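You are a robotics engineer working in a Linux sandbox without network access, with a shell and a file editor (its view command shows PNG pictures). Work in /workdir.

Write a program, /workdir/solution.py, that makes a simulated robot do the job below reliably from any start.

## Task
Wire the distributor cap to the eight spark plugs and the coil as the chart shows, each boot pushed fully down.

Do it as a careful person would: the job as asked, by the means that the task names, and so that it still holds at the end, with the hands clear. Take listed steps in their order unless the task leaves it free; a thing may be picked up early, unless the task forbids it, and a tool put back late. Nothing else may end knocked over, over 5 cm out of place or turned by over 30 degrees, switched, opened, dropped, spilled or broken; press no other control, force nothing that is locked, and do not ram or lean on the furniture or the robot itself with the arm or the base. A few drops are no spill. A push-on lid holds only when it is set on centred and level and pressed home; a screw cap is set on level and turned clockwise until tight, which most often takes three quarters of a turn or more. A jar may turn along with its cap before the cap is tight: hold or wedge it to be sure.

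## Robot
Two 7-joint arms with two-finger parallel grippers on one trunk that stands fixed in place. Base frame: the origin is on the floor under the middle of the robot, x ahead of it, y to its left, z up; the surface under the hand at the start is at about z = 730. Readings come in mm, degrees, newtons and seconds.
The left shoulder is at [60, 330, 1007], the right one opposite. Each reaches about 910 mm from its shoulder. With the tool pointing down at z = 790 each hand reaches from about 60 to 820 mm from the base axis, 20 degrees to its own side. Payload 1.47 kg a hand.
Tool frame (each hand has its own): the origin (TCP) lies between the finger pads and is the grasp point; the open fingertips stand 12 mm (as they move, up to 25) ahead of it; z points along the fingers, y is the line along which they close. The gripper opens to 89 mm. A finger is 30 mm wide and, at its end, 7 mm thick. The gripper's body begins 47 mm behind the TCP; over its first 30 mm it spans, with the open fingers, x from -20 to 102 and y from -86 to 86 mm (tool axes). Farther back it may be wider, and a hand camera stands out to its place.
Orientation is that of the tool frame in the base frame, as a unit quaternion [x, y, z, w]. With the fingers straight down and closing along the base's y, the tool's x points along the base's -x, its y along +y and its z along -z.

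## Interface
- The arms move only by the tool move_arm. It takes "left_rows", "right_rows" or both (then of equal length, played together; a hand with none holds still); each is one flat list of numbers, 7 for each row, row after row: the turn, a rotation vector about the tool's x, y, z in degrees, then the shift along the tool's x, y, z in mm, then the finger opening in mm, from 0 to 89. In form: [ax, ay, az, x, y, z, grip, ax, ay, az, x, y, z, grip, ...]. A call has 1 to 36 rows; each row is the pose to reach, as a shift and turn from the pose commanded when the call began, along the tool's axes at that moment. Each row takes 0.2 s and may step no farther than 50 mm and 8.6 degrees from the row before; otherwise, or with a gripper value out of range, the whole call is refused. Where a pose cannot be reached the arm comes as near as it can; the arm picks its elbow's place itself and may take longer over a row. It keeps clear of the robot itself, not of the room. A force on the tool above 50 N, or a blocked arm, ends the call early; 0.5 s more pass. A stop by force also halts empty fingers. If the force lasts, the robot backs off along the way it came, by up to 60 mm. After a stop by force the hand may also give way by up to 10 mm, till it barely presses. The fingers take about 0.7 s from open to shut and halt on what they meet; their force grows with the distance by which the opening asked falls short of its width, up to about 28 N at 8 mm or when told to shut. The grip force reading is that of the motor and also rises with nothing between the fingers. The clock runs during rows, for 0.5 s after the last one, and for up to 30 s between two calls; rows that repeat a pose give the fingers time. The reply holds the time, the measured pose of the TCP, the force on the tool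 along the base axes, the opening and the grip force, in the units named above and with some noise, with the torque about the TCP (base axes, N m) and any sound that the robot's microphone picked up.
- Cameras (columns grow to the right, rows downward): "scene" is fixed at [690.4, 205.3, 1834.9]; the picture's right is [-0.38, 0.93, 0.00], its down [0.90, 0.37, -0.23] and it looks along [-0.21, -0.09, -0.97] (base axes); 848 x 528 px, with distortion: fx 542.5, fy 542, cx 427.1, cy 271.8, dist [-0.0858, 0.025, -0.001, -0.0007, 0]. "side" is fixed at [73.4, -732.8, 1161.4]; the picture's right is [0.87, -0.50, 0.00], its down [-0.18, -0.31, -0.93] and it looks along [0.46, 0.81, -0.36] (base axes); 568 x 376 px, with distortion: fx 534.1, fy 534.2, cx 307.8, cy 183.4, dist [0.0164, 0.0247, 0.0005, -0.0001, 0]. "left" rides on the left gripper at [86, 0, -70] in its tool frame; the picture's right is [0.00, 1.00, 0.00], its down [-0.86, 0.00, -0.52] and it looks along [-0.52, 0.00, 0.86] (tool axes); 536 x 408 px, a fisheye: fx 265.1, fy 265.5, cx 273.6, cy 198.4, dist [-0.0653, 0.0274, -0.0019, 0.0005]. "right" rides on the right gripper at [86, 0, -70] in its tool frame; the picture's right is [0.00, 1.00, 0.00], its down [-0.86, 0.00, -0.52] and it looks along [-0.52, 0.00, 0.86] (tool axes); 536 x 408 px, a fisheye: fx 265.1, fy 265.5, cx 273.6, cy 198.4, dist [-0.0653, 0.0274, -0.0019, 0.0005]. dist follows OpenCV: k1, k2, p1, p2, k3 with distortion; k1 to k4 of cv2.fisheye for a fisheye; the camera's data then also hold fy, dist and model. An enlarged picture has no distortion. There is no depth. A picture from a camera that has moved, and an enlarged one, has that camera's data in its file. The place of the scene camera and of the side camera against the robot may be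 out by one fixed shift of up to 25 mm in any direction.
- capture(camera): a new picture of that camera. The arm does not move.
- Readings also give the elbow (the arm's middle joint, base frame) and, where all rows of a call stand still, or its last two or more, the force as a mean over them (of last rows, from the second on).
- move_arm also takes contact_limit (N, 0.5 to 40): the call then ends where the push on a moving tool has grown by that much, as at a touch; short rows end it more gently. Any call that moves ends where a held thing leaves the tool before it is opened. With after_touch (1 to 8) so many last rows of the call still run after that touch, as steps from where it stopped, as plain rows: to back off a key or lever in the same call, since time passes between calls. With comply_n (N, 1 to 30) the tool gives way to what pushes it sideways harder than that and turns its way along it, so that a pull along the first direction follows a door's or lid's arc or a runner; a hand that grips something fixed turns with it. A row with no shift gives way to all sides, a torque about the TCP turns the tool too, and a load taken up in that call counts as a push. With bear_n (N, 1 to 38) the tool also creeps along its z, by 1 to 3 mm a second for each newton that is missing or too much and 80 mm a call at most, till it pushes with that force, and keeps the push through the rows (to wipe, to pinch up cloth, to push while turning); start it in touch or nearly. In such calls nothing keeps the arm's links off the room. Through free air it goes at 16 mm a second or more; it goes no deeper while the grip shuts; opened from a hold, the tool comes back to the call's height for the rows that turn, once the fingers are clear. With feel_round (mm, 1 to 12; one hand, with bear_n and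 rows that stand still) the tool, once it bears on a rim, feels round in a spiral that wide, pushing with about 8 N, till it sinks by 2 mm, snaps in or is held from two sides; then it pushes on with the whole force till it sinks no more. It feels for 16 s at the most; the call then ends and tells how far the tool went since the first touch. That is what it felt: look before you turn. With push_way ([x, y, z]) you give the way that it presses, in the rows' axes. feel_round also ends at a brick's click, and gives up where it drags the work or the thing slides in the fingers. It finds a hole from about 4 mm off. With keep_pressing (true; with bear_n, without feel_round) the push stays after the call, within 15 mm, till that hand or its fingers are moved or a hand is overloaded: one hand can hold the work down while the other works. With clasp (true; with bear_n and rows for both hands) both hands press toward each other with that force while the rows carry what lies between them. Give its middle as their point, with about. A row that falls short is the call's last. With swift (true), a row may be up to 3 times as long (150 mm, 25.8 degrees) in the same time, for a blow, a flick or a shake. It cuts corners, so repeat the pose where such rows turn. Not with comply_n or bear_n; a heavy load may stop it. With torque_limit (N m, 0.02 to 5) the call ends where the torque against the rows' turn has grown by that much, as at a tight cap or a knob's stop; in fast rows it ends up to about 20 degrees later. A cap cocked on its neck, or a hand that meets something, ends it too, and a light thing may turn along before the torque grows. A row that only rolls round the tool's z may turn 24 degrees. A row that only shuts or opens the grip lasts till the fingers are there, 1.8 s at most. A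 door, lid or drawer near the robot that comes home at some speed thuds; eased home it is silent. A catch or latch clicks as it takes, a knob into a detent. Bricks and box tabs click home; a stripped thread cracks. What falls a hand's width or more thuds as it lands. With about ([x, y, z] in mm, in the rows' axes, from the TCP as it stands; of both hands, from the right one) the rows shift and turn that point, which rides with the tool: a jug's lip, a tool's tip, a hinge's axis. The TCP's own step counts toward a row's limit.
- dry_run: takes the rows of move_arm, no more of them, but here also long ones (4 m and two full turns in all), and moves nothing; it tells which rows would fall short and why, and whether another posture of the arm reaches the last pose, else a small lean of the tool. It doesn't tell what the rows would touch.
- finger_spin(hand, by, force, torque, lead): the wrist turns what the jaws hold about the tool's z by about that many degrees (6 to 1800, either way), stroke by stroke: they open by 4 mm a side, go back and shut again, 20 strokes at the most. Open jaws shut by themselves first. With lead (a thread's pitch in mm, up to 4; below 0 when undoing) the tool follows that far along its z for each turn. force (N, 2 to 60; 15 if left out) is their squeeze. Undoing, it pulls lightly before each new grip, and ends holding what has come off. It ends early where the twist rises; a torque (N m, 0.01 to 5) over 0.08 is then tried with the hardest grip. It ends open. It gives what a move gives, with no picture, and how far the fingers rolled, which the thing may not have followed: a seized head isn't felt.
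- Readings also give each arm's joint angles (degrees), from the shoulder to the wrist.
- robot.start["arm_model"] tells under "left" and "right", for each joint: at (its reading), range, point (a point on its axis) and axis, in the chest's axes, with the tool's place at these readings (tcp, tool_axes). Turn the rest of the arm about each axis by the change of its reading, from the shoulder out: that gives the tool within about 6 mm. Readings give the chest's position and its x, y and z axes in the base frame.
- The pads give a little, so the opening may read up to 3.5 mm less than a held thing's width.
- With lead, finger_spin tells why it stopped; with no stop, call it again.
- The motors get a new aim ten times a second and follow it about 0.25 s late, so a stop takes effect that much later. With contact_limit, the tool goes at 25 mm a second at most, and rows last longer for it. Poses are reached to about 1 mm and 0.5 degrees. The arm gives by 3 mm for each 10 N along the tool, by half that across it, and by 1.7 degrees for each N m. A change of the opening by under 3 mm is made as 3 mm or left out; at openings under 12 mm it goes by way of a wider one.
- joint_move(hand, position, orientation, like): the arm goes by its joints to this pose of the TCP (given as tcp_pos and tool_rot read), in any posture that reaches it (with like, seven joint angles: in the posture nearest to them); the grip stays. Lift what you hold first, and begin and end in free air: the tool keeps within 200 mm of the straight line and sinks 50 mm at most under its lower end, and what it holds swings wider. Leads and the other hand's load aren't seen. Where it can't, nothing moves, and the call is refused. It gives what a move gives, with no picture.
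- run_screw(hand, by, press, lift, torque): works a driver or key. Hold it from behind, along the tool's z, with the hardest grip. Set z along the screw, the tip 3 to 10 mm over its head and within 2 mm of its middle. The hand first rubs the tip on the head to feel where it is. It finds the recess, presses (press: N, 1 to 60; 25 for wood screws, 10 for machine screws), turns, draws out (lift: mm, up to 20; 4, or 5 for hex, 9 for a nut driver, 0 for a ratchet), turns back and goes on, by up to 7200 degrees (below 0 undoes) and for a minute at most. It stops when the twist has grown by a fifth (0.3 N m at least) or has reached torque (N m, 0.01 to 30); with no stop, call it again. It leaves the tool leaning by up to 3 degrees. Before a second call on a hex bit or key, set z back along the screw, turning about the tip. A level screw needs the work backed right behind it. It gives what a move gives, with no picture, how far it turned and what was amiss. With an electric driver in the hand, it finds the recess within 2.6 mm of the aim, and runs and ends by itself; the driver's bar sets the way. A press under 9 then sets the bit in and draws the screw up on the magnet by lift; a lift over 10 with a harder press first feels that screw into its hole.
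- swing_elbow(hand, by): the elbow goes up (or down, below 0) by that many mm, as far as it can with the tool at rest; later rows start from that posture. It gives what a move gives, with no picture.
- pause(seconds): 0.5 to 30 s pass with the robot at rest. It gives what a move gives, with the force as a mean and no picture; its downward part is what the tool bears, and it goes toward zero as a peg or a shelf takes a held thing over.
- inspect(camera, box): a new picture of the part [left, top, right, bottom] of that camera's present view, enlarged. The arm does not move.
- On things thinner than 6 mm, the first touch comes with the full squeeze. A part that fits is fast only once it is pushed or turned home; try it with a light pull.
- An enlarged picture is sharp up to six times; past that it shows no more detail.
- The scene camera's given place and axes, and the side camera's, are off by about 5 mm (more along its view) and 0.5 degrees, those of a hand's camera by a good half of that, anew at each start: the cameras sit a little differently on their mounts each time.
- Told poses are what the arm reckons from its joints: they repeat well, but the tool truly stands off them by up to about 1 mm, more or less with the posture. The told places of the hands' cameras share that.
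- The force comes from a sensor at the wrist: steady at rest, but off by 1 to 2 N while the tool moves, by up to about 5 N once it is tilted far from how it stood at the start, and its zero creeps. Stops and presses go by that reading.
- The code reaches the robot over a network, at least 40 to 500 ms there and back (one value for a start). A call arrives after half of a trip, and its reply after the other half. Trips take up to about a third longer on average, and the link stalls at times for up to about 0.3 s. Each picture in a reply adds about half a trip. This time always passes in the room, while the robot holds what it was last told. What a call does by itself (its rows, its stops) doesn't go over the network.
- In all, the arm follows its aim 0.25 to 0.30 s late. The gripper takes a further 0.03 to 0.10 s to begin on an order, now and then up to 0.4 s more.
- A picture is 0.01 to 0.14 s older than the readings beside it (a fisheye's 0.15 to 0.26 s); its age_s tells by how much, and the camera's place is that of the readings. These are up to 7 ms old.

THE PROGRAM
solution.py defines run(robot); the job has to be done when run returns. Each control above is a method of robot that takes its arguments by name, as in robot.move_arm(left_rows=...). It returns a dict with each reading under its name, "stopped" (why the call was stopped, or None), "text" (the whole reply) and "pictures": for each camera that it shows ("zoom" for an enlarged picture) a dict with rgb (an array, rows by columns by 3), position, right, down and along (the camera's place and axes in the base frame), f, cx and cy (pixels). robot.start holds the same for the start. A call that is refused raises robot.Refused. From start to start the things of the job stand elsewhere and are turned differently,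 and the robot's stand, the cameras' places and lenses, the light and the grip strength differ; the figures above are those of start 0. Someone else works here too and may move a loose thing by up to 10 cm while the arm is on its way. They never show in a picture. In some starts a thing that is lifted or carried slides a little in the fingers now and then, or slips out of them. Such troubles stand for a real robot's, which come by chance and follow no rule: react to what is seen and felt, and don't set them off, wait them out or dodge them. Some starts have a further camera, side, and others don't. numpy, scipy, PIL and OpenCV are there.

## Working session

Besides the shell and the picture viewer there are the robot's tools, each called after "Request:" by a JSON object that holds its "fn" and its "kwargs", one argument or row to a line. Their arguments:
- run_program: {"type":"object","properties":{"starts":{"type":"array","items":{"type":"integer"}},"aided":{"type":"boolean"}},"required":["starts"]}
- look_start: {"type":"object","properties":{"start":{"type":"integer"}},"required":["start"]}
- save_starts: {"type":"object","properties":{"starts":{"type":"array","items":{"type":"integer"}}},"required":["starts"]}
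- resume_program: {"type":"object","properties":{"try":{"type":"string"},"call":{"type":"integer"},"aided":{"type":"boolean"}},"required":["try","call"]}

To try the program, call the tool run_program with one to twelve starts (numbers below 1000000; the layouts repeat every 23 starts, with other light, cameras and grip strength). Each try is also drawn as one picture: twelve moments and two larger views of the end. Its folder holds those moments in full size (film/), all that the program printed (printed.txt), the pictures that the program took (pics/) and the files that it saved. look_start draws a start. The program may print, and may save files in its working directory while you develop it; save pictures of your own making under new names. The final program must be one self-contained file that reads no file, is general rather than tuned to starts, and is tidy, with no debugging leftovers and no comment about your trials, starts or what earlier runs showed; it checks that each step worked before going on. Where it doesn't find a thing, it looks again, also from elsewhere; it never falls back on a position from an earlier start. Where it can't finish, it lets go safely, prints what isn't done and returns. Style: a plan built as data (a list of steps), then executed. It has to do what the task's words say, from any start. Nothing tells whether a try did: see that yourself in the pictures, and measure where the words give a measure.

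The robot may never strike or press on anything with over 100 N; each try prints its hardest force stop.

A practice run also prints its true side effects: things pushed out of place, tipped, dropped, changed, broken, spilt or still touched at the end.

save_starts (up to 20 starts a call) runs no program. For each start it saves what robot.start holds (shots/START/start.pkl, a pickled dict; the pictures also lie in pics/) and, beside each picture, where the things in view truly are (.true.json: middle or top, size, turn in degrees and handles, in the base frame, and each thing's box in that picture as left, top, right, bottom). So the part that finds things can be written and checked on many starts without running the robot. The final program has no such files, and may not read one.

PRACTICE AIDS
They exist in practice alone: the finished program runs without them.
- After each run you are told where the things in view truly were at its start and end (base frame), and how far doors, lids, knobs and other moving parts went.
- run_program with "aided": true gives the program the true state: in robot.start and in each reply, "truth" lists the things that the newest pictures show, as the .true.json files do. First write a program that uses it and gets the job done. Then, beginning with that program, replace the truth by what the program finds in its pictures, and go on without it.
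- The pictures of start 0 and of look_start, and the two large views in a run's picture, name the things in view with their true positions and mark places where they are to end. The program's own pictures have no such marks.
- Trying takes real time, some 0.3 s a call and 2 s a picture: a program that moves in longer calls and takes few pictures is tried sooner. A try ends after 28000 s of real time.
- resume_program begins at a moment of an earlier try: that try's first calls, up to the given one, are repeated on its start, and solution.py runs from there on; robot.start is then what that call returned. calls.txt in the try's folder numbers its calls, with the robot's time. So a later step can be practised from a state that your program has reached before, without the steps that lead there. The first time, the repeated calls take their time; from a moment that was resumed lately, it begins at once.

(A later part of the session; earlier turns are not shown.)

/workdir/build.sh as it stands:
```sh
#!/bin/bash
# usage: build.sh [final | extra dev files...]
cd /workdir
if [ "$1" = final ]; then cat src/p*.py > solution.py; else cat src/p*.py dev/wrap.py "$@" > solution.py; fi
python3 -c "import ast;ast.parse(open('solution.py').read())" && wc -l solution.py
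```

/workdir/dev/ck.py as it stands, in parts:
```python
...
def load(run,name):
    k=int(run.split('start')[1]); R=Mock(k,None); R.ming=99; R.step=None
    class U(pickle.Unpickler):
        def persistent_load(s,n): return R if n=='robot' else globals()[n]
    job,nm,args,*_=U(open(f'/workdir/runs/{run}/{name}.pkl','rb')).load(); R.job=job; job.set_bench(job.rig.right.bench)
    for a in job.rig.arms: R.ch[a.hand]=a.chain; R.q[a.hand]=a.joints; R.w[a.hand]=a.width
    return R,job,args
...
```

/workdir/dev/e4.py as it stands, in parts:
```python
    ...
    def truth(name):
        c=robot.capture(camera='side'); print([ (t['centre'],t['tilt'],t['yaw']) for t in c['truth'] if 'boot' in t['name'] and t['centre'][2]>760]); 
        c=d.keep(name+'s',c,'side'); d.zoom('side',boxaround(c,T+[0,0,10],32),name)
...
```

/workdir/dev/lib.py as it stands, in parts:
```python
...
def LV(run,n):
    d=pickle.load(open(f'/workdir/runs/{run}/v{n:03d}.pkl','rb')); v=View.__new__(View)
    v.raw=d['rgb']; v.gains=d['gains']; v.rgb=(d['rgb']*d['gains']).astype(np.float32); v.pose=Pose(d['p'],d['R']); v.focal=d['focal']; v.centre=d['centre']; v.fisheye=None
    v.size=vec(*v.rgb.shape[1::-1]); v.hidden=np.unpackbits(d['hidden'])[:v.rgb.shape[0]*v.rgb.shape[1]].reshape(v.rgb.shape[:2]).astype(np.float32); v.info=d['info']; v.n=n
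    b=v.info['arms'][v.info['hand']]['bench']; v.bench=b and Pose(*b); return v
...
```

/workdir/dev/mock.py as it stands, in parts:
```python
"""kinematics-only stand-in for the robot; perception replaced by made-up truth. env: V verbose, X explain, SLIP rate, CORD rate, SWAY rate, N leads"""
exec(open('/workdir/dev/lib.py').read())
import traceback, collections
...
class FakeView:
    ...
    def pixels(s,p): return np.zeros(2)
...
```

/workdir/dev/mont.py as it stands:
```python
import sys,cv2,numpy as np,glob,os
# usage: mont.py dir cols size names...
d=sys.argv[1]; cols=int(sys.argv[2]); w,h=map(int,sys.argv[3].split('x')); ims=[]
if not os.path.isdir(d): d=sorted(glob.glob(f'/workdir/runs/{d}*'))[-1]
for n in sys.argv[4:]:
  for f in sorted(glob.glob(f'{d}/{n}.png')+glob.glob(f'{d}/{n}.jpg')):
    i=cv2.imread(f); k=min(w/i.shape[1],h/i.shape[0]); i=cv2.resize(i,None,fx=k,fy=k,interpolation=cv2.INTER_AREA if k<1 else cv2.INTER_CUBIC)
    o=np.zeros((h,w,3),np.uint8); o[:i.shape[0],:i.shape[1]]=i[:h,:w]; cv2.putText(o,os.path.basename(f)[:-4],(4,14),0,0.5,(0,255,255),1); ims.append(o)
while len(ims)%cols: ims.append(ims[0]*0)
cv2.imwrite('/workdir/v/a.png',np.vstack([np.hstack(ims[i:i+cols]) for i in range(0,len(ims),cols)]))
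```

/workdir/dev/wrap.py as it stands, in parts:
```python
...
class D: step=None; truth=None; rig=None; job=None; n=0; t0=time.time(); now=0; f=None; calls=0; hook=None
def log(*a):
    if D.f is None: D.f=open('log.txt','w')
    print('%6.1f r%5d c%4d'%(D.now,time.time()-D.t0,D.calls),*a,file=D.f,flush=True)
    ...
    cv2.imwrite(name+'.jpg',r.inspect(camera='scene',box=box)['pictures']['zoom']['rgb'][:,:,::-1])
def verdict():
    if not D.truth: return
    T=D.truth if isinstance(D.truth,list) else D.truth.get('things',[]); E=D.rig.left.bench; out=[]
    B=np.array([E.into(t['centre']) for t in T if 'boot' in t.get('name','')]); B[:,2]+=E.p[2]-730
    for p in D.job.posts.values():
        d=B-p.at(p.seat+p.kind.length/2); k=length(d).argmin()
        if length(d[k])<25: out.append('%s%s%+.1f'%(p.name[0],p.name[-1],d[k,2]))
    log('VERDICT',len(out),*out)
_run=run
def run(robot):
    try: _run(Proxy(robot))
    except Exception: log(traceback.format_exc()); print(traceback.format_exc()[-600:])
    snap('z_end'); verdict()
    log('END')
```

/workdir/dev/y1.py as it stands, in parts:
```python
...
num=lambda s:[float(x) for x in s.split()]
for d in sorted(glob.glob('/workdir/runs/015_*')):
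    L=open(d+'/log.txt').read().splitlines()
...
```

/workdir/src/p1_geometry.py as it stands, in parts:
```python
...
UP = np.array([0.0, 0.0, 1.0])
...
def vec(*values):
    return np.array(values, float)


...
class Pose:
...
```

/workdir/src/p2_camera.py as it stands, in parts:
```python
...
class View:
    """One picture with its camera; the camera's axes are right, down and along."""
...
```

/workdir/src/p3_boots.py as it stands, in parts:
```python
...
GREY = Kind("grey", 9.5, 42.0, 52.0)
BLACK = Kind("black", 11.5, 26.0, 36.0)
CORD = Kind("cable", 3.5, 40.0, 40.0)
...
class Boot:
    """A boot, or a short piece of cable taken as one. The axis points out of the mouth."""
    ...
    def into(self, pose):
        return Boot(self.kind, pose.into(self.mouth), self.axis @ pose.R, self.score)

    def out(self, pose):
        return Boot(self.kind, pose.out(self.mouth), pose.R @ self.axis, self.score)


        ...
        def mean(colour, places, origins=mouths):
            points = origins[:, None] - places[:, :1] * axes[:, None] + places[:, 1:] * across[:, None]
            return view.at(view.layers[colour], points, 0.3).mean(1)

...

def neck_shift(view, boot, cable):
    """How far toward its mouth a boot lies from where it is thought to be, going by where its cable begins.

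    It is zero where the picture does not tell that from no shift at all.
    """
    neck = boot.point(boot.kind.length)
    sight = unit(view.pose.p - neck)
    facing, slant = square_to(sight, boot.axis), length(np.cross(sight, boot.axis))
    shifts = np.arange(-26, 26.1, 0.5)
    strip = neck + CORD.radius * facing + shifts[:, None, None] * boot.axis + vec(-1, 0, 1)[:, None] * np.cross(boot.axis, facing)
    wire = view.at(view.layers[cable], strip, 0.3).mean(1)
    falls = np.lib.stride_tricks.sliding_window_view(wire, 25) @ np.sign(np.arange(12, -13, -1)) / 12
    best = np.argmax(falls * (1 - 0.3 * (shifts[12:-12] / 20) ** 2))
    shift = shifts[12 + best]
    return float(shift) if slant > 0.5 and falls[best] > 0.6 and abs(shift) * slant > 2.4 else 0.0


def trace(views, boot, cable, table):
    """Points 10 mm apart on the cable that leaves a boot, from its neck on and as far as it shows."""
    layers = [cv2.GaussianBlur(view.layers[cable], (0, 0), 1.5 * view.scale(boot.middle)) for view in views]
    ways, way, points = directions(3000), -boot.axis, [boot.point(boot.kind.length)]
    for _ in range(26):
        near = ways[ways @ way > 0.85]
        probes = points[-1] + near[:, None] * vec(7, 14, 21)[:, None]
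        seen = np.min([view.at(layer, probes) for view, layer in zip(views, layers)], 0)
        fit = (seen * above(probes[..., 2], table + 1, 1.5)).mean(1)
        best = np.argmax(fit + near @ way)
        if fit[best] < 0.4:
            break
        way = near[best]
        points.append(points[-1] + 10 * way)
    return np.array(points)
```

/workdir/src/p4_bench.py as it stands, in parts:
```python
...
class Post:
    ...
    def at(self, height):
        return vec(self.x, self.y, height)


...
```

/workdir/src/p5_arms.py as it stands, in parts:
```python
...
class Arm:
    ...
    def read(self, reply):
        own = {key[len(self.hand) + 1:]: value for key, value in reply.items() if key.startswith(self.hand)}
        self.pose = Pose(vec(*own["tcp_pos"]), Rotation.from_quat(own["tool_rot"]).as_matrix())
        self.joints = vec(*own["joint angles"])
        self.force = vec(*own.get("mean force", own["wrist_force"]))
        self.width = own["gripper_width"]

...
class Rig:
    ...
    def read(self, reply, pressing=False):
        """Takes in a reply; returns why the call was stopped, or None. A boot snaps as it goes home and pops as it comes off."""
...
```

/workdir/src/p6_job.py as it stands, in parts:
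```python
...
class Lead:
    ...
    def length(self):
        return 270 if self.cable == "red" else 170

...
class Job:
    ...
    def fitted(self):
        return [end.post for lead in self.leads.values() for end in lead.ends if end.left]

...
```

```bash
cd /workdir && f(){ sed -n $2p runs/015_start$1/log.txt | sed 's/q\[[^]]*\]//; s/stopped in row \([0-9]*\) ([a-z]* hand): the force on the tool/S\1/' | cut -c15-150; }; f 1 310,320; echo; f 1 794,803; echo; f 1 1510,1520; echo; f 15 156,166; echo; f 15 1186,1196; echo; f 5 1450,1460
```

```text
c 166   move_arm r p[498  77 904]  F[ 1  0 -1] w30.0 n4 
c 167   move_arm r p[ 444   60 1033]  F[ 1  0 -1] w30.0 n5 
c 167 > fit plug 3
c 167 > check_grip plug 3
c 168 look 41 check_grip left
c 168   neck_shift -4.0
c 169   move_arm l p[507 172 868]  F[0 0 0] w16.8 n2 
c 169 > enter plug 3
c 170   move_arm l p[507 171 859]  F[ 0 -1  0] w18.7 n1 
c 171   move_arm l p[507 171 850]  F[ 0 -1  0] w18.7 n7 
c 171 > centre left

c 410   move_arm l p[479  84 880]  F[ 0 -1  0] w19.9 r p[ 490 -127  881] q[  41   26  -46  132   92   93 -150] F[-1  0 -1] w13.3 n10 
c 410 > fit tower 4
c 410 > check_grip tower 4
c 411 look 87 check_grip left
c 411   neck_shift 3.0
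c 412   move_arm l p[509  82 876]  F[ 0 -1  0] w22.2 n2 
c 412 > enter tower 4
c 413   move_arm l p[509  82 867]  F[ 0 -1  0] w22.2 n1 
c 414   move_arm l p[509  82 859]  F[ 0 -1  0] w22.2 n5 
c 414 > centre left

c 769   move_arm l p[ 346   26 1028]  F[0 0 0] w30.0 n5 
c 769 > fit plug 2
c 769 > check_grip plug 2
c 770     TRUTH held right mid [-2.95  0.   20.81] true [-3.15  0.05 20.46]
c 770 look 142 check_grip right
c 770   neck_shift -4.0
c 771   move_arm r p[453 -94 869]  F[0 0 0] w16.4 n2 
c 771 > enter plug 2
c 772   move_arm r p[453 -93 859]  F[-1  0 -1] w18.7 n1 
c 773   move_arm r p[453 -93 857]  F[-1  0 -1] w18.7 n7 S4 changed by as much as was asked; the 
c 774   move_arm r p[454 -93 861]  F[-1  0 -1] w18.7 n1 

c  86   move_arm l p[478 -22 900]  F[0 0 0] w29.9 n4 
c  87   move_arm l p[ 418   22 1029]  F[0 0 0] w29.9 n5 
c  87 > fit plug 6
c  87 > check_grip plug 6
c  88 look 28 check_grip right
c  88   neck_shift -5.5
c  89   move_arm r p[ 521 -140  865]  F[-1  0 -2] w17.2 n2 
c  89 > enter plug 6
c  90   move_arm r p[ 522 -139  855]  F[-1  0 -1] w18.7 n1 
c  91   move_arm r p[ 521 -139  846]  F[-1  1 -1] w18.7 n7 
c  91 > centre right

c 591   move_arm r p[ 390  -83 1031]  F[ 0 -1  0] w29.9 n5 
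c 591 > fit plug 5
c 591 > check_grip plug 5
c 592     TRUTH held left mid [ 8.38 -0.   19.31] true [ 9.16 -0.25 18.56]
c 592 look 194 check_grip left
c 592   neck_shift -4.5
c 593   move_arm l p[539 130 855]  F[-1  0  0] w16.4 n2 
c 593 > enter plug 5
c 594   move_arm l p[539 130 845]  F[-1  1  0] w18.7 n1 
c 595   move_arm l p[539 128 836]  F[-1 -1  1] w18.7 n7 
c 595 > centre left

c 743   move_arm r p[ 322  136 1032]  F[0 0 0] w30.0 n5 
c 743 > fit plug 1
c 743 > check_grip plug 1
c 744     TRUTH held left mid [-3.14  0.   21.47] true [-5.44 -0.53 20.02]
c 744 look 135 check_grip left
c 744   neck_shift -4.0
c 745   move_arm l p[426 299 869]  F[ 2  2 -1] w16.8 n2 
c 745 > enter plug 1
c 746   move_arm l p[426 298 862]  F[1 3 8] w18.8 n1 
c 747   move_arm l p[427 298 862]  F[3 2 0] w18.8 n7 S2 changed by as much as was asked; the c
c 748   move_arm l p[426 298 866]  F[ 2  2 -1] w18.8 n1 
```

```bash
cd /workdir && mkdir -p /tmp/m && rm -f /tmp/m/* && cp runs/015_start1/v041_*.jpg /tmp/m/a1_041.jpg && cp runs/015_start1/v142_*.jpg /tmp/m/b1_142.jpg && cp runs/015_start15/v028_*.jpg /tmp/m/c15_028.jpg && cp runs/015_start15/v194_*.jpg /tmp/m/d15_194.jpg && cp runs/015_start5/v135_*.jpg /tmp/m/e5_135.jpg && cp runs/015_start1/v087_*.jpg /tmp/m/f1_087.jpg && python3 dev/mont.py /tmp/m 3 420x420 '*'
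```

```text
(no output)
```

View /workdir/v/a.png

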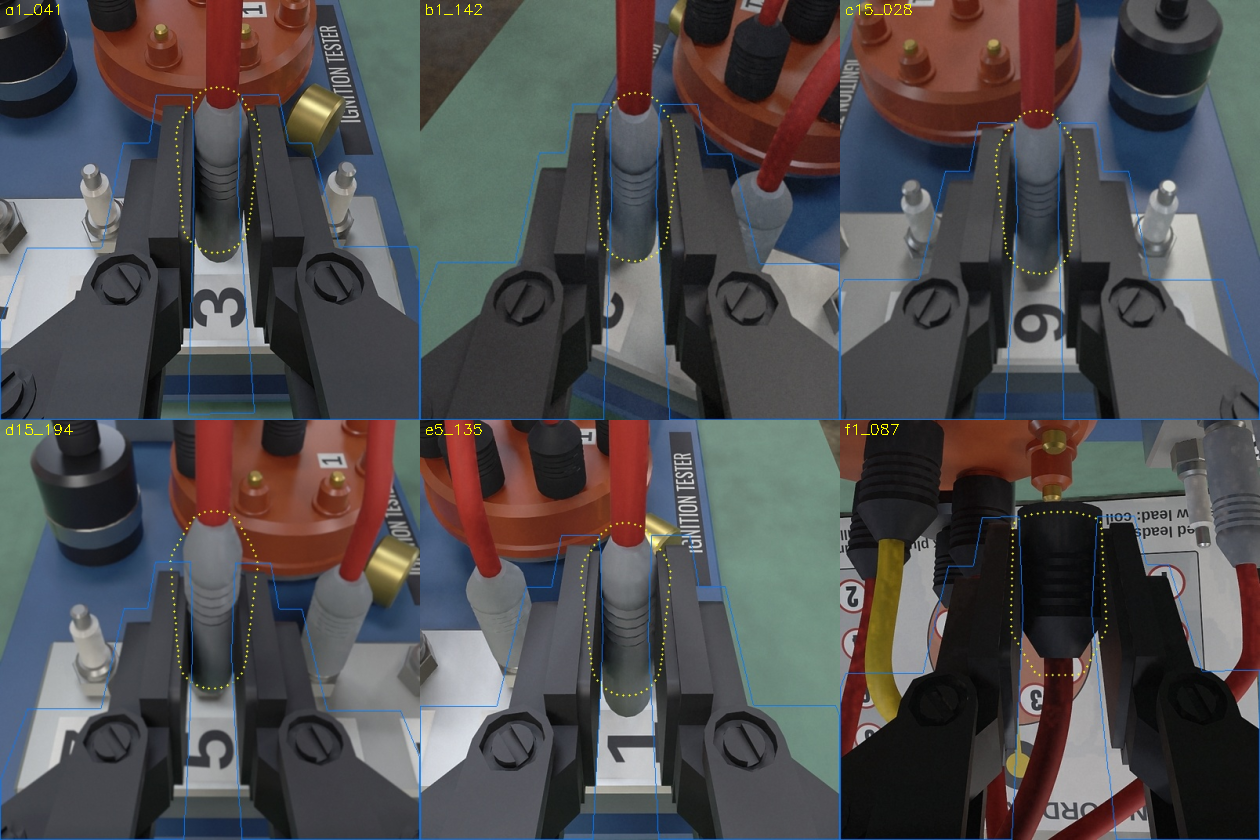

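```bash
cd /workdir && cat dev/lib.py | sed -n 1,26p; cat > /tmp/c.py <<'E'
exec(open('/workdir/dev/lib.py').read())
import re,glob,inspect
src=open('/workdir/src/p3_boots.py').read(); src=src[src.index('def neck_shift'):src.index('def trace')]
exec(src.replace('return float(shift) if slant > 0.5 and falls[best] > 0.6 and abs(shift) * slant > 2.4 else 0.0','return shift,slant,falls[best]'))
num=lambda s:np.array([float(x) for x in s.split()])
rows=[]
for d in sorted(glob.glob('/workdir/runs/015_*')):
    L=open(d+'/log.txt').read().splitlines()
    for i,l in enumerate(L):
        if '> wire' in l: cable=l.split('> wire')[1].split()[0]
        m=re.search(r'look (\d+) check_grip (\w+)',l)
        if not m: continue
        P=pickle.load(open(d+'/v%03d.pkl'%int(m[1]),'rb')); v=LV(d+'/v%03d.pkl'%int(m[1])) ; A=P['info']['arms'][m[2]]
        kind={'grey':GREY,'black':BLACK}[A['held'][0]]; h=Boot(kind,*A['held'][1:]); pose=Pose(A['p'],A['R'])
        s,sl,f=neck_shift(v,h.out(pose),cable); t=np.nan
        for k in L[i-2:i]:
            mm=re.search(r'held %s mid \[(.*?)\] true \[(.*?)\]'%m[2],k)
            if mm: t=(num(mm[2])-h.middle)@h.axis
        rows.append((kind is GREY, h.axis[0]>0, A['w'],s,sl,f,t))
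R=np.array(rows); np.save('/tmp/neck.npy',R)
for g in(0,1):
  for side in(0,1):
    for lo,hi in((0,14.5),(14.5,17.5),(17.5,21),(21,30)):
        r=R[(R[:,0]==g)&(R[:,1]==side)&(R[:,2]>lo)&(R[:,2]<=hi)]
        if len(r): print('grey' if g else 'black',side,(lo,hi),len(r),'raw %.1f sd %.1f'%(r[:,3].mean(),r[:,3].std()),'slant %.2f'%r[:,4].mean(),'falls min %.2f'%r[:,5].min(),'true %.1f sd %.1f'%(np.nanmean(r[:,6]),np.nanstd(r[:,6])),'err %.1f sd %.1f'%(np.nanmean(r[:,3]-r[:,6]),np.nanstd(r[:,3]-r[:,6])))
E
```

```text
import pickle,glob,sys,time,os
for f in sorted(glob.glob('/workdir/src/p*.py')): exec(compile(open(f).read(),f,'exec'))
np.set_printoptions(precision=2, suppress=True, linewidth=170)
def LP(run,n): return pickle.load(open(f'/workdir/runs/{run}/{n}.pkl','rb'))
def bgr(v): return np.clip(v.rgb[:,:,::-1],0,255).astype(np.uint8).copy()
def mont(ims,cols,w=536,h=408,name='a'):
    out=[]
    for i in ims:
        if i.ndim==2: i=cv2.cvtColor(np.clip(i*255,0,255).astype(np.uint8),cv2.COLOR_GRAY2BGR)
        k=min(w/i.shape[1],h/i.shape[0]); i=cv2.resize(i,None,fx=k,fy=k,interpolation=cv2.INTER_AREA if k<1 else cv2.INTER_CUBIC)
        o=np.zeros((h,w,3),np.uint8); o[:i.shape[0],:i.shape[1]]=i[:h,:w]; out.append(o)
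    while len(out)%cols: out.append(out[0]*0)
    cv2.imwrite(f'/workdir/v/{name}.png',np.vstack([np.hstack(out[i:i+cols]) for i in range(0,len(out),cols)]))
def draw(v,boots,k=2,col=(0,255,255)):
    im=cv2.resize(bgr(v),None,fx=k,fy=k,interpolation=cv2.INTER_CUBIC)
    for b in boots:
        u=(v.pixels(outline(v,b)[0])+.5)*k-.5
        for a in u: cv2.circle(im,(int(np.clip(a[0],-99,9999)+.5),int(np.clip(a[1],-99,9999)+.5)),1,col,-1)
        cv2.putText(im,'%.2f'%b.score,tuple(int(a) for a in np.clip(u.max(0),-99,9999)),0,.5,col,1)
    return im
def LV(run,n):
    d=pickle.load(open(f'/workdir/runs/{run}/v{n:03d}.pkl','rb')); v=View.__new__(View)
    v.raw=d['rgb']; v.gains=d['gains']; v.rgb=(d['rgb']*d['gains']).astype(np.float32); v.pose=Pose(d['p'],d['R']); v.focal=d['focal']; v.centre=d['centre']; v.fisheye=None
    v.size=vec(*v.rgb.shape[1::-1]); v.hidden=np.unpackbits(d['hidden'])[:v.rgb.shape[0]*v.rgb.shape[1]].reshape(v.rgb.shape[:2]).astype(np.float32); v.info=d['info']; v.n=n
    b=v.info['arms'][v.info['hand']]['bench']; v.bench=b and Pose(*b); return v
def BT(t): return t and Boot(GREY if t[0]=='grey' else BLACK,*t[1:])
```

```bash
cd /workdir && sed -i "s|v=LV(d+'/v%03d.pkl'%int(m\[1\]))|v=LV(os.path.basename(d),int(m[1]))|" /tmp/c.py && python3 /tmp/c.py 2>&1 | grep -v Warn
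```

```text
  if len(r): print('grey' if g else 'black',side,(lo,hi),len(r),'raw %.1f sd %.1f'%(r[:,3].mean(),r[:,3].std()),'slant %.2f'%r[:,4].mean(),'falls min %.2f'%r[:,5].min(),'true %.1f sd %.1f'%(np.nanmean(r[:,6]),np.nanstd(r[:,6])),'err %.1f sd %.1f'%(np.nanmean(r[:,3]-r[:,6]),np.nanstd(r[:,3]-r[:,6])))
  var = nanvar(a, axis=axis, dtype=dtype, out=out, ddof=ddof,
black 0 (14.5, 17.5) 12 raw -8.9 sd 4.8 slant 0.27 falls min 0.52 true nan sd nan err nan sd nan
black 0 (21, 30) 5 raw -11.6 sd 5.5 slant 0.23 falls min 0.90 true nan sd nan err nan sd nan
black 1 (14.5, 17.5) 216 raw 0.2 sd 0.8 slant 1.00 falls min 0.63 true 0.3 sd 0.9 err -0.2 sd 0.6
black 1 (17.5, 21) 1 raw 3.0 sd 0.0 slant 1.00 falls min 1.00 true nan sd nan err nan sd nan
black 1 (21, 30) 11 raw -1.8 sd 2.5 slant 1.00 falls min 1.00 true -2.6 sd 3.0 err -0.1 sd 0.4
grey 0 (0, 14.5) 96 raw -1.8 sd 1.1 slant 0.61 falls min 0.98 true -0.3 sd 0.8 err -1.4 sd 1.3
grey 0 (17.5, 21) 32 raw -1.2 sd 1.5 slant 0.61 falls min 0.97 true 1.2 sd 2.1 err -2.2 sd 1.5
```

```bash
cd /workdir && python3 - <<'E'
p='src/p3_boots.py'; s=open(p).read()
s=s.replace('''    strip = neck + CORD.radius * facing + shifts[:, None, None] * boot.axis + vec(-1, 0, 1)[:, None] * np.cross(boot.axis, facing)
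''','''    strip = neck + 2.3 * facing + shifts[:, None, None] * boot.axis + vec(-1, 0, 1)[:, None] * np.cross(boot.axis, facing)
''')
open(p,'w').write(s)
p='dev/wrap.py'; s=open(p).read()
a=s.index('def verdict():'); b=s.index('_run=run')
s=s[:a]+'''def verdict():
    if not D.truth: return
    r=D.rig.robot; v=View(r.start['pictures']['scene']) if 'scene' in r.start.get('pictures',{}) else View(r.capture(camera='scene')['pictures']['scene']); E=D.rig.left.bench; out=[]; B=np.zeros((1,3))
    for p in D.job.posts.values():
        m=p.at(p.seat+p.kind.length/2)
        if length(B-m).min()>25 and p in D.job.fitted():
            u=v.pixels(E.out(m)); r.inspect(camera='scene',box=[int(u[0]-24),int(u[1]-24),int(u[0]+24),int(u[1]+24)])
            T=D.truth if isinstance(D.truth,list) else D.truth.get('things',[])
            B=np.vstack([B,*[E.into(t['centre'])+(E.p[2]-730)*UP for t in T if 'boot' in t.get('name','')]])
        d=B-m; k=length(d).argmin()
        if length(d[k])<25: out.append('%s%s%+.0f'%(p.name[0],p.name[-1],d[k,2]))
    log('VERDICT',len(out),*out)
'''+s[b:]
open(p,'w').write(s)
E
./build.sh
```

```text
1891 solution.py
```

Request:
{"fn": "run_program", "kwargs": {
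  "starts": [23,26,27,29,30,31,32,33,34,35,36,42],
  "aided": true
}}

```text
start 23: the program ran to its end; ended at 1306 s after 807 calls; force stops 0; side effects: none; picture: runs/016_start23/film.png
truly, at the start (base frame, mm): red plug lead middle [536.0, 310.0, 735.0]; long grey boot middle [378.0, 302.0, 739.0], turned -87.0 degrees; short black boot middle [686.0, 318.0, 741.0], turned -87.0 degrees; red plug lead middle [448.0, -106.0, 735.0]; long grey boot middle [290.0, -101.0, 739.0], turned -92.0 degrees; short black boot middle [598.0, -111.0, 741.0], turned -92.0 degrees; red plug lead middle [569.0, 389.0, 737.0]; long grey boot middle [419.0, 340.0, 739.0], turned -75.0 degrees; short black boot middle [712.0, 436.0, 741.0], turned -69.0 degrees; red plug lead middle [451.0, -169.0, 735.0]; long grey boot middle [293.0, -158.0, 739.0], turned -94.0 degrees; short black boot middle [601.0, -179.0, 741.0], turned -94.0 degrees; red plug lead middle [472.0, 397.0, 735.0]; long grey boot middle [315.0, 416.0, 739.0], turned -92.0 degrees; short black boot middle [617.0, 361.0, 741.0], turned -109.0 degrees; red plug lead middle [517.0, -237.0, 735.0]
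truly, at the end (base frame, mm): red plug lead middle [376.0, 163.0, 906.0]; long grey boot middle [373.0, 216.0, 819.0], turned 178.0 degrees; short black boot middle [378.0, 119.0, 829.0], turned -176.0 degrees; red plug lead middle [443.0, 63.0, 893.0]; long grey boot middle [415.0, -17.0, 819.0], turned -3.0 degrees; short black boot middle [443.0, 144.0, 829.0], turned -7.0 degrees; red plug lead middle [469.0, 134.0, 892.0]; long grey boot middle [465.0, 215.0, 819.0], turned -147.0 degrees; short black boot middle [441.0, 54.0, 829.0], turned 156.0 degrees; red plug lead middle [485.0, 45.0, 896.0]; long grey boot middle [461.0, -17.0, 819.0], turned -5.0 degrees; short black boot middle [468.0, 80.0, 829.0], turned -7.0 degrees; red plug lead middle [467.0, 129.0, 891.0]; long grey boot middle [511.0, 213.0, 819.0], turned 178.0 degrees; short black boot middle [404.0, 54.0, 829.0], turned -176.0 degrees; red plug lead middle [375.0, 38.0, 906.0]
fit_inner: the lead has slipped in the left hand
All nine leads are fitted.

start 26: the program ran to its end; ended at 1380 s after 759 calls; force stops 0; side effects: none; picture: runs/016_start26/film.png
truly, at the start (base frame, mm): red plug lead middle [609.0, 108.0, 739.0]; long grey boot middle [470.0, 165.0, 739.0], turned -98.0 degrees; short black boot middle [698.0, -4.0, 742.0], turned -155.0 degrees; red plug lead middle [485.0, -261.0, 735.0]; long grey boot middle [327.0, -248.0, 739.0], turned -95.0 degrees; short black boot middle [635.0, -274.0, 741.0], turned -95.0 degrees; red plug lead middle [607.0, 197.0, 735.0]; long grey boot middle [454.0, 238.0, 739.0], turned -105.0 degrees; short black boot middle [753.0, 158.0, 741.0], turned -105.0 degrees; red plug lead middle [576.0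, -370.0, 735.0]; long grey boot middle [420.0, -340.0, 739.0], turned -101.0 degrees; short black boot middle [723.0, -399.0, 741.0], turned -101.0 degrees; red plug lead middle [616.0, 248.0, 735.0]; long grey boot middle [462.0, 283.0, 739.0], turned -103.0 degrees; short black boot middle [763.0, 215.0, 741.0], turned -103.0 degrees; red plug lead middle [495.0, -399.0, 735.0]
truly, at the end (base frame, mm): red plug lead middle [484.0, 14.0, 905.0]; long grey boot middle [487.0, 67.0, 819.0], turned -139.0 degrees; short black boot middle [470.0, -29.0, 829.0], turned 124.0 degrees; red plug lead middle [535.0, -102.0, 893.0]; long grey boot middle [564.0, -191.0, 819.0], turned -17.0 degrees; short black boot middle [502.0, -10.0, 829.0], turned -20.0 degrees; red plug lead middle [557.0, -37.0, 892.0]; long grey boot middle [621.0, 33.0, 819.0], turned 166.0 degrees; short black boot middle [480.0, -98.0, 830.0], turned 170.0 degrees; red plug lead middle [445.0, -106.0, 906.0]; long grey boot middle [430.0, -158.0, 819.0], turned 2.0 degrees; short black boot middle [461.0, -65.0, 829.0], turned 3.0 degrees; red plug lead middle [560.0, -40.0, 893.0]; long grey boot middle [576.0, 44.0, 819.0], turned 163.0 degrees; short black boot middle [516.0, -107.0, 829.0], turned 172.0 degrees; red plug lead middle [557.0, -126.0, 897.0]
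All nine leads are fitted.

start 27: the program ran to its end; ended at 1346 s after 771 calls; force stops 0; side effects: none; picture: runs/016_start27/film.png
truly, at the start (base frame, mm): red plug lead middle [475.0, 228.0, 735.0]; long grey boot middle [325.0, 178.0, 739.0], turned -72.0 degrees; short black boot middle [618.0, 276.0, 741.0], turned -72.0 degrees; red plug lead middle [531.0, -153.0, 735.0]; long grey boot middle [374.0, -174.0, 739.0], turned -82.0 degrees; short black boot middle [680.0, -133.0, 741.0], turned -82.0 degrees; red plug lead middle [448.0, 293.0, 735.0]; long grey boot middle [292.0, 265.0, 739.0], turned -80.0 degrees; short black boot middle [596.0, 320.0, 741.0], turned -80.0 degrees; red plug lead middle [596.0, -237.0, 735.0]; long grey boot middle [440.0, -264.0, 739.0], turned -80.0 degrees; short black boot middle [745.0, -212.0, 741.0], turned -80.0 degrees; red plug lead middle [461.0, 344.0, 735.0]; long grey boot middle [307.0, 306.0, 739.0], turned -76.0 degrees; short black boot middle [607.0, 380.0, 741.0], turned -76.0 degrees; red plug lead middle [636.0, -314.0, 735.0]
truly, at the end (base frame, mm): red plug lead middle [423.0, 82.0, 906.0]; long grey boot middle [412.0, 134.0, 819.0], turned -173.0 degrees; short black boot middle [433.0, 39.0, 829.0], turned -167.0 degrees; red plug lead middle [440.0, -42.0, 906.0]; long grey boot middle [446.0, -95.0, 819.0], turned 27.0 degrees; short black boot middle [438.0, 2.0, 829.0], turned 23.0 degrees; red plug lead middle [515.0, 66.0, 893.0]; long grey boot middle [548.0, 154.0, 819.0], turned -174.0 degrees; short black boot middle [469.0, -20.0, 830.0], turned -166.0 degrees; red plug lead middle [504.0, -6.0, 894.0]; long grey boot middle [492.0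, -89.0, 819.0], turned 7.0 degrees; short black boot middle [492.0, 74.0, 829.0], turned 1.0 degrees; red plug lead middle [519.0, 63.0, 894.0]; long grey boot middle [503.0, 148.0, 819.0], turned -174.0 degrees; short black boot middle [506.0, -15.0, 830.0], turned -165.0 degrees; red plug lead middle [520.0, -4.0, 893.0]
All nine leads are fitted.

start 29: the program ran to its end; ended at 1184 s after 768 calls; force stops 0; side effects: none; picture: runs/016_start29/film.png
truly, at the start (base frame, mm): red plug lead middle [481.0, 247.0, 735.0]; long grey boot middle [327.0, 207.0, 739.0], turned -75.0 degrees; short black boot middle [626.0, 285.0, 741.0], turned -76.0 degrees; red plug lead middle [521.0, -139.0, 735.0]; long grey boot middle [366.0, -173.0, 739.0], turned -78.0 degrees; short black boot middle [668.0, -107.0, 741.0], turned -78.0 degrees; red plug lead middle [461.0, 325.0, 735.0]; long grey boot middle [303.0, 314.0, 739.0], turned -86.0 degrees; short black boot middle [611.0, 334.0, 741.0], turned -86.0 degrees; red plug lead middle [610.0, -283.0, 741.0]; long grey boot middle [453.0, -308.0, 740.0], turned 103.0 degrees; short black boot middle [760.0, -283.0, 742.0], turned 83.0 degrees; red plug lead middle [532.0, 378.0, 737.0]; long grey boot middle [380.0, 421.0, 746.0], turned -114.0 degrees; short black boot middle [679.0, 351.0, 741.0], turned -97.0 degrees; red plug lead middle [494.0, -244.0, 735.0]
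truly, at the end (base frame, mm): red plug lead middle [420.0, 105.0, 906.0]; long grey boot middle [412.0, 157.0, 819.0], turned -176.0 degrees; short black boot middle [427.0, 61.0, 829.0], turned -173.0 degrees; red plug lead middle [493.0, 13.0, 894.0]; long grey boot middle [477.0, -70.0, 819.0], turned 1.0 degrees; short black boot middle [488.0, 93.0, 829.0], turned 0.0 degrees; red plug lead middle [484.0, 105.0, 898.0]; long grey boot middle [457.0, 161.0, 819.0], turned -175.0 degrees; short black boot middle [517.0, 69.0, 829.0], turned 170.0 degrees; red plug lead middle [511.0, 13.0, 894.0]; long grey boot middle [569.0, -62.0, 819.0], turned 155.0 degrees; short black boot middle [452.0, 89.0, 830.0], turned -150.0 degrees; red plug lead middle [510.0, 78.0, 895.0]; long grey boot middle [503.0, 165.0, 819.0], turned -166.0 degrees; short black boot middle [496.0, 3.0, 829.0], turned 179.0 degrees; red plug lead middle [540.0, -4.0, 898.0]
All nine leads are fitted.

start 30: the program ran to its end; ended at 1314 s after 765 calls; force stops 0; side effects: none; picture: runs/016_start30/film.png
truly, at the start (base frame, mm): red plug lead middle [451.0, 309.0, 735.0]; long grey boot middle [297.0, 271.0, 739.0], turned -76.0 degrees; short black boot middle [597.0, 345.0, 741.0], turned -76.0 degrees; red plug lead middle [500.0, -107.0, 735.0]; long grey boot middle [344.0, -135.0, 739.0], turned -80.0 degrees; short black boot middle [648.0, -81.0, 741.0], turned -80.0 degrees; red plug lead middle [512.0, 409.0, 735.0]; long grey boot middle [357.0, 374.0, 739.0], turned -77.0 degrees; short black boot middle [658.0, 445.0, 741.0], turned -74.0 degrees; red plug lead middle [525.0, -157.0, 735.0]; long grey boot middle [367.0, -176.0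, 739.0], turned -83.0 degrees; short black boot middle [674.0, -138.0, 741.0], turned -83.0 degrees; red plug lead middle [422.0, 416.0, 735.0]; long grey boot middle [270.0, 370.0, 739.0], turned -76.0 degrees; short black boot middle [566.0, 459.0, 741.0], turned -74.0 degrees; red plug lead middle [601.0, -225.0, 735.0]
truly, at the end (base frame, mm): red plug lead middle [401.0, 162.0, 906.0]; long grey boot middle [390.0, 214.0, 819.0], turned -174.0 degrees; short black boot middle [410.0, 119.0, 829.0], turned -166.0 degrees; red plug lead middle [495.0, 73.0, 892.0]; long grey boot middle [559.0, 4.0, 819.0], turned 5.0 degrees; short black boot middle [433.0, 149.0, 829.0], turned 24.0 degrees; red plug lead middle [492.0, 145.0, 893.0]; long grey boot middle [527.0, 233.0, 819.0], turned -173.0 degrees; short black boot middle [446.0, 60.0, 829.0], turned -167.0 degrees; red plug lead middle [523.0, 61.0, 899.0]; long grey boot middle [513.0, -2.0, 819.0], turned 4.0 degrees; short black boot middle [505.0, 95.0, 829.0], turned 3.0 degrees; red plug lead middle [496.0, 142.0, 894.0]; long grey boot middle [481.0, 227.0, 819.0], turned -175.0 degrees; short black boot middle [483.0, 65.0, 829.0], turned -165.0 degrees; red plug lead middle [420.0, 39.0, 906.0]
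All nine leads are fitted.

start 31: the program ran to its end; ended at 1226 s after 803 calls; force stops 0; side effects: none; picture: runs/016_start31/film.png
truly, at the start (base frame, mm): red plug lead middle [597.0, 139.0, 735.0]; long grey boot middle [438.0, 150.0, 739.0], turned -93.0 degrees; short black boot middle [747.0, 128.0, 741.0], turned -94.0 degrees; red plug lead middle [540.0, -230.0, 735.0]; long grey boot middle [384.0, -202.0, 739.0], turned -100.0 degrees; short black boot middle [688.0, -256.0, 741.0], turned -100.0 degrees; red plug lead middle [631.0, 187.0, 735.0]; long grey boot middle [474.0, 211.0, 739.0], turned -99.0 degrees; short black boot middle [779.0, 163.0, 741.0], turned -99.0 degrees; red plug lead middle [571.0, -314.0, 735.0]; long grey boot middle [414.0, -293.0, 739.0], turned -98.0 degrees; short black boot middle [720.0, -335.0, 741.0], turned -98.0 degrees; red plug lead middle [625.0, 267.0, 735.0]; long grey boot middle [472.0, 309.0, 739.0], turned -106.0 degrees; short black boot middle [770.0, 227.0, 741.0], turned -105.0 degrees; red plug lead middle [562.0, -369.0, 735.0]
truly, at the end (base frame, mm): red plug lead middle [515.0, 29.0, 906.0]; long grey boot middle [520.0, 81.0, 819.0], turned 173.0 degrees; short black boot middle [509.0, -16.0, 829.0], turned 168.0 degrees; red plug lead middle [491.0, -96.0, 906.0]; long grey boot middle [479.0, -148.0, 819.0], turned 5.0 degrees; short black boot middle [503.0, -53.0, 829.0], turned 8.0 degrees; red plug lead middle [597.0, -18.0, 892.0]; long grey boot middle [656.0, 56.0, 819.0], turned 167.0 degrees; short black boot middle [524.0, -84.0, 830.0], turned 176.0 degrees; red plug lead middle [579.0, -84.0, 893.0]; long grey boot middle [615.0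, -172.0, 819.0], turned -13.0 degrees; short black boot middle [540.0, 5.0, 829.0], turned -16.0 degrees; red plug lead middle [579.0, 20.0, 905.0]; long grey boot middle [565.0, 73.0, 819.0], turned 169.0 degrees; short black boot middle [598.0, -32.0, 829.0], turned 155.0 degrees; red plug lead middle [601.0, -106.0, 897.0]
All nine leads are fitted.

start 32: the program ran to its end; ended at 1132 s after 772 calls; force stops 1, the hardest at 50 N; side effects: none; picture: runs/016_start32/film.png
truly, at the start (base frame, mm): red plug lead middle [525.0, 181.0, 735.0]; long grey boot middle [366.0, 182.0, 739.0], turned -91.0 degrees; short black boot middle [675.0, 179.0, 741.0], turned -91.0 degrees; red plug lead middle [483.0, -188.0, 735.0]; long grey boot middle [328.0, -159.0, 739.0], turned -105.0 degrees; short black boot middle [633.0, -197.0, 741.0], turned -90.0 degrees; red plug lead middle [550.0, 255.0, 735.0]; long grey boot middle [392.0, 270.0, 739.0], turned -95.0 degrees; short black boot middle [700.0, 241.0, 741.0], turned -95.0 degrees; red plug lead middle [527.0, -272.0, 735.0]; long grey boot middle [370.0, -251.0, 739.0], turned -98.0 degrees; short black boot middle [676.0, -292.0, 741.0], turned -98.0 degrees; red plug lead middle [646.0, 290.0, 735.0]; long grey boot middle [488.0, 292.0, 739.0], turned -91.0 degrees; short black boot middle [797.0, 288.0, 741.0], turned -91.0 degrees; red plug lead middle [608.0, -330.0, 735.0]
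truly, at the end (base frame, mm): red plug lead middle [537.0, 29.0, 893.0]; long grey boot middle [593.0, 105.0, 819.0], turned 172.0 degrees; short black boot middle [474.0, -45.0, 830.0], turned 179.0 degrees; red plug lead middle [509.0, -39.0, 894.0]; long grey boot middle [479.0, -117.0, 819.0], turned -6.0 degrees; short black boot middle [519.0, 41.0, 829.0], turned -11.0 degrees; red plug lead middle [516.0, 62.0, 903.0]; long grey boot middle [501.0, 114.0, 819.0], turned 172.0 degrees; short black boot middle [543.0, 12.0, 829.0], turned 160.0 degrees; red plug lead middle [526.0, -42.0, 893.0]; long grey boot middle [571.0, -126.0, 819.0], turned -8.0 degrees; short black boot middle [482.0, 45.0, 829.0], turned -12.0 degrees; red plug lead middle [458.0, 64.0, 906.0]; long grey boot middle [456.0, 118.0, 819.0], turned 174.0 degrees; short black boot middle [454.0, 21.0, 830.0], turned 180.0 degrees; red plug lead middle [445.0, -59.0, 906.0]
All nine leads are fitted.

start 33: the program ran to its end; ended at 1226 s after 824 calls; force stops 0; side effects: none; picture: runs/016_start33/film.png
truly, at the start (base frame, mm): red plug lead middle [548.0, 98.0, 735.0]; long grey boot middle [393.0, 133.0, 739.0], turned -103.0 degrees; short black boot middle [695.0, 65.0, 741.0], turned -103.0 degrees; red plug lead middle [459.0, -299.0, 735.0]; long grey boot middle [304.0, -267.0, 739.0], turned -102.0 degrees; short black boot middle [606.0, -331.0, 741.0], turned -102.0 degrees; red plug lead middle [622.0, 170.0, 735.0]; long grey boot middle [466.0, 141.0, 739.0], turned -81.0 degrees; short black boot middle [770.0, 197.0, 741.0], turned -81.0 degrees; red plug lead middle [420.0, -366.0, 735.0]; long grey boot middle [266.0, -329.0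, 739.0], turned -104.0 degrees; short black boot middle [566.0, -401.0, 741.0], turned -104.0 degrees; red plug lead middle [510.0, 169.0, 738.0]; long grey boot middle [353.0, 192.0, 739.0], turned -97.0 degrees; short black boot middle [656.0, 131.0, 741.0], turned -103.0 degrees; red plug lead middle [469.0, -410.0, 735.0]
truly, at the end (base frame, mm): red plug lead middle [481.0, -83.0, 891.0]; long grey boot middle [538.0, -5.0, 819.0], turned 168.0 degrees; short black boot middle [408.0, -146.0, 829.0], turned 154.0 degrees; red plug lead middle [378.0, -159.0, 906.0]; long grey boot middle [363.0, -210.0, 819.0], turned 1.0 degrees; short black boot middle [386.0, -116.0, 829.0], turned -1.0 degrees; red plug lead middle [397.0, -35.0, 906.0]; long grey boot middle [402.0, 18.0, 819.0], turned 167.0 degrees; short black boot middle [392.0, -79.0, 829.0], turned 177.0 degrees; red plug lead middle [449.0, -144.0, 893.0]; long grey boot middle [409.0, -218.0, 819.0], turned -13.0 degrees; short black boot middle [460.0, -63.0, 829.0], turned -15.0 degrees; red plug lead middle [484.0, -78.0, 892.0]; long grey boot middle [492.0, 3.0, 819.0], turned -133.0 degrees; short black boot middle [445.0, -152.0, 829.0], turned 126.0 degrees; red plug lead middle [464.0, -146.0, 893.0]
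All nine leads are fitted.

start 34: the program ran to its end; ended at 1261 s after 821 calls; force stops 0; side effects: none; picture: runs/016_start34/film.png
truly, at the start (base frame, mm): red plug lead middle [503.0, 276.0, 735.0]; long grey boot middle [345.0, 284.0, 739.0], turned -93.0 degrees; short black boot middle [653.0, 267.0, 741.0], turned -93.0 degrees; red plug lead middle [515.0, -136.0, 735.0]; long grey boot middle [356.0, -139.0, 739.0], turned -89.0 degrees; short black boot middle [665.0, -133.0, 741.0], turned -89.0 degrees; red plug lead middle [508.0, 329.0, 735.0]; long grey boot middle [351.0, 348.0, 739.0], turned -97.0 degrees; short black boot middle [657.0, 310.0, 741.0], turned -97.0 degrees; red plug lead middle [582.0, -229.0, 739.0]; long grey boot middle [433.0, -283.0, 752.0], turned 113.0 degrees; short black boot middle [725.0, -183.0, 743.0], turned 106.0 degrees; red plug lead middle [575.0, 405.0, 735.0]; long grey boot middle [416.0, 400.0, 739.0], turned -88.0 degrees; short black boot middle [725.0, 409.0, 741.0], turned -88.0 degrees; red plug lead middle [450.0, -224.0, 735.0]
truly, at the end (base frame, mm): red plug lead middle [432.0, 146.0, 906.0]; long grey boot middle [431.0, 199.0, 819.0], turned 176.0 degrees; short black boot middle [434.0, 102.0, 829.0], turned -177.0 degrees; red plug lead middle [533.0, 26.0, 899.0]; long grey boot middle [514.0, -36.0, 819.0], turned -2.0 degrees; short black boot middle [523.0, 61.0, 829.0], turned -9.0 degrees; red plug lead middle [517.0, 110.0, 896.0]; long grey boot middle [523.0, 195.0, 819.0], turned 176.0 degrees; short black boot middle [496.0, 35.0, 829.0], turned -177.0 degrees; red plug lead middle [494.0, 45.0, 892.0]; long grey boot middle [468.0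, -34.0, 819.0], turned -168.0 degrees; short black boot middle [499.0, 126.0, 829.0], turned 158.0 degrees; red plug lead middle [517.0, 114.0, 893.0]; long grey boot middle [569.0, 193.0, 819.0], turned 178.0 degrees; short black boot middle [458.0, 37.0, 830.0], turned -178.0 degrees; red plug lead middle [510.0, 42.0, 893.0]
All nine leads are fitted.

start 35: the program ran to its end; ended at 1211 s after 764 calls; force stops 0; side effects: none; picture: runs/016_start35/film.png
truly, at the start (base frame, mm): red plug lead middle [532.0, 268.0, 735.0]; long grey boot middle [377.0, 303.0, 739.0], turned -101.0 degrees; short black boot middle [677.0, 230.0, 741.0], turned -106.0 degrees; red plug lead middle [469.0, -138.0, 735.0]; long grey boot middle [310.0, -127.0, 739.0], turned -94.0 degrees; short black boot middle [619.0, -148.0, 741.0], turned -94.0 degrees; red plug lead middle [521.0, 330.0, 735.0]; long grey boot middle [363.0, 341.0, 739.0], turned -94.0 degrees; short black boot middle [671.0, 318.0, 741.0], turned -94.0 degrees; red plug lead middle [456.0, -189.0, 735.0]; long grey boot middle [298.0, -174.0, 739.0], turned -96.0 degrees; short black boot middle [606.0, -204.0, 741.0], turned -96.0 degrees; red plug lead middle [514.0, 388.0, 735.0]; long grey boot middle [356.0, 402.0, 739.0], turned -95.0 degrees; short black boot middle [664.0, 375.0, 741.0], turned -95.0 degrees; red plug lead middle [566.0, -233.0, 735.0]
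truly, at the end (base frame, mm): red plug lead middle [496.0, 91.0, 892.0]; long grey boot middle [550.0, 168.0, 819.0], turned 170.0 degrees; short black boot middle [428.0, 21.0, 829.0], turned 179.0 degrees; red plug lead middle [483.0, 24.0, 893.0]; long grey boot middle [523.0, -61.0, 819.0], turned -7.0 degrees; short black boot middle [438.0, 110.0, 829.0], turned 6.0 degrees; red plug lead middle [410.0, 132.0, 906.0]; long grey boot middle [413.0, 185.0, 819.0], turned 171.0 degrees; short black boot middle [409.0, 87.0, 829.0], turned 178.0 degrees; red plug lead middle [466.0, 25.0, 893.0]; long grey boot middle [432.0, -51.0, 819.0], turned -8.0 degrees; short black boot middle [475.0, 106.0, 829.0], turned -12.0 degrees; red plug lead middle [477.0, 127.0, 905.0]; long grey boot middle [459.0, 179.0, 819.0], turned 173.0 degrees; short black boot middle [498.0, 77.0, 829.0], turned 159.0 degrees; red plug lead middle [397.0, 7.0, 906.0]
All nine leads are fitted.

start 36: the program ran to its end; ended at 1209 s after 843 calls; force stops 0; side effects: none; picture: runs/016_start36/film.png
truly, at the start (base frame, mm): red plug lead middle [610.0, 273.0, 735.0]; long grey boot middle [456.0, 313.0, 739.0], turned -102.0 degrees; short black boot middle [748.0, 216.0, 741.0], turned -117.0 degrees; red plug lead middle [500.0, -109.0, 735.0]; long grey boot middle [349.0, -59.0, 739.0], turned -108.0 degrees; short black boot middle [643.0, -156.0, 741.0], turned -108.0 degrees; red plug lead middle [694.0, 302.0, 735.0]; long grey boot middle [547.0, 363.0, 739.0], turned -113.0 degrees; short black boot middle [832.0, 244.0, 741.0], turned -113.0 degrees; red plug lead middle [488.0, -172.0, 735.0]; long grey boot middle [334.0, -134.0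, 739.0], turned -104.0 degrees; short black boot middle [634.0, -208.0, 741.0], turned -104.0 degrees; red plug lead middle [642.0, 373.0, 735.0]; long grey boot middle [488.0, 414.0, 739.0], turned -105.0 degrees; short black boot middle [787.0, 334.0, 741.0], turned -105.0 degrees; red plug lead middle [487.0, -226.0, 735.0]
truly, at the end (base frame, mm): red plug lead middle [508.0, 157.0, 906.0]; long grey boot middle [514.0, 210.0, 819.0], turned 164.0 degrees; short black boot middle [498.0, 114.0, 830.0], turned 172.0 degrees; red plug lead middle [481.0, 35.0, 906.0]; long grey boot middle [459.0, -15.0, 819.0], turned -8.0 degrees; short black boot middle [489.0, 78.0, 830.0], turned 0.0 degrees; red plug lead middle [582.0, 109.0, 892.0]; long grey boot middle [648.0, 177.0, 819.0], turned 162.0 degrees; short black boot middle [508.0, 46.0, 829.0], turned 171.0 degrees; red plug lead middle [545.0, 47.0, 894.0]; long grey boot middle [503.0, -26.0, 819.0], turned -15.0 degrees; short black boot middle [566.0, 125.0, 829.0], turned -20.0 degrees; red plug lead middle [585.0, 104.0, 894.0]; long grey boot middle [603.0, 189.0, 819.0], turned 161.0 degrees; short black boot middle [544.0, 37.0, 829.0], turned 174.0 degrees; red plug lead middle [582.0, 19.0, 898.0]
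catch: the boot for tower 5 sits 4 mm off in the fingers
All nine leads are fitted.

start 42: the program ran to its end; ended at 1450 s after 829 calls; force stops 0; side effects: none; picture: runs/016_start42/film.png
truly, at the start (base frame, mm): red plug lead middle [509.0, 249.0, 735.0]; long grey boot middle [356.0, 209.0, 739.0], turned -75.0 degrees; short black boot middle [655.0, 287.0, 741.0], turned -75.0 degrees; red plug lead middle [641.0, -140.0, 735.0]; long grey boot middle [483.0, -159.0, 739.0], turned -83.0 degrees; short black boot middle [790.0, -121.0, 741.0], turned -83.0 degrees; red plug lead middle [470.0, 303.0, 735.0]; long grey boot middle [320.0, 250.0, 739.0], turned -71.0 degrees; short black boot middle [612.0, 352.0, 741.0], turned -71.0 degrees; red plug lead middle [598.0, -192.0, 735.0]; long grey boot middle [445.0, -235.0, 739.0], turned -74.0 degrees; short black boot middle [742.0, -151.0, 741.0], turned -74.0 degrees; red plug lead middle [548.0, 386.0, 735.0]; long grey boot middle [400.0, 330.0, 739.0], turned -63.0 degrees; short black boot middle [695.0, 415.0, 741.0], turned -83.0 degrees; red plug lead middle [742.0, -261.0, 735.0]
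truly, at the end (base frame, mm): red plug lead middle [465.0, 92.0, 906.0]; long grey boot middle [448.0, 142.0, 819.0], turned -168.0 degrees; short black boot middle [479.0, 50.0, 829.0], turned -159.0 degrees; red plug lead middle [504.0, -29.0, 905.0]; long grey boot middle [507.0, -82.0, 819.0], turned 10.0 degrees; short black boot middle [488.0, 14.0, 829.0], turned 36.0 degrees; red plug lead middle [563.0, 84.0, 894.0]; long grey boot middle [537.0, 166.0, 819.0], turned -169.0 degrees; short black boot middle [558.0, 4.0, 830.0], turned -158.0 degrees; red plug lead middle [555.0, 13.0, 894.0]; long grey boot middle [551.0, -70.0, 819.0], turned 13.0 degrees; short black boot middle [534.0, 92.0, 829.0], turned 9.0 degrees; red plug lead middle [559.0, 85.0, 892.0]; long grey boot middle [581.0, 177.0, 819.0], turned -166.0 degrees; short black boot middle [521.0, -5.0, 829.0], turned -159.0 degrees; red plug lead middle [574.0, 20.0, 894.0]
fit: the lead has slipped in the right hand
All nine leads are fitted.
```

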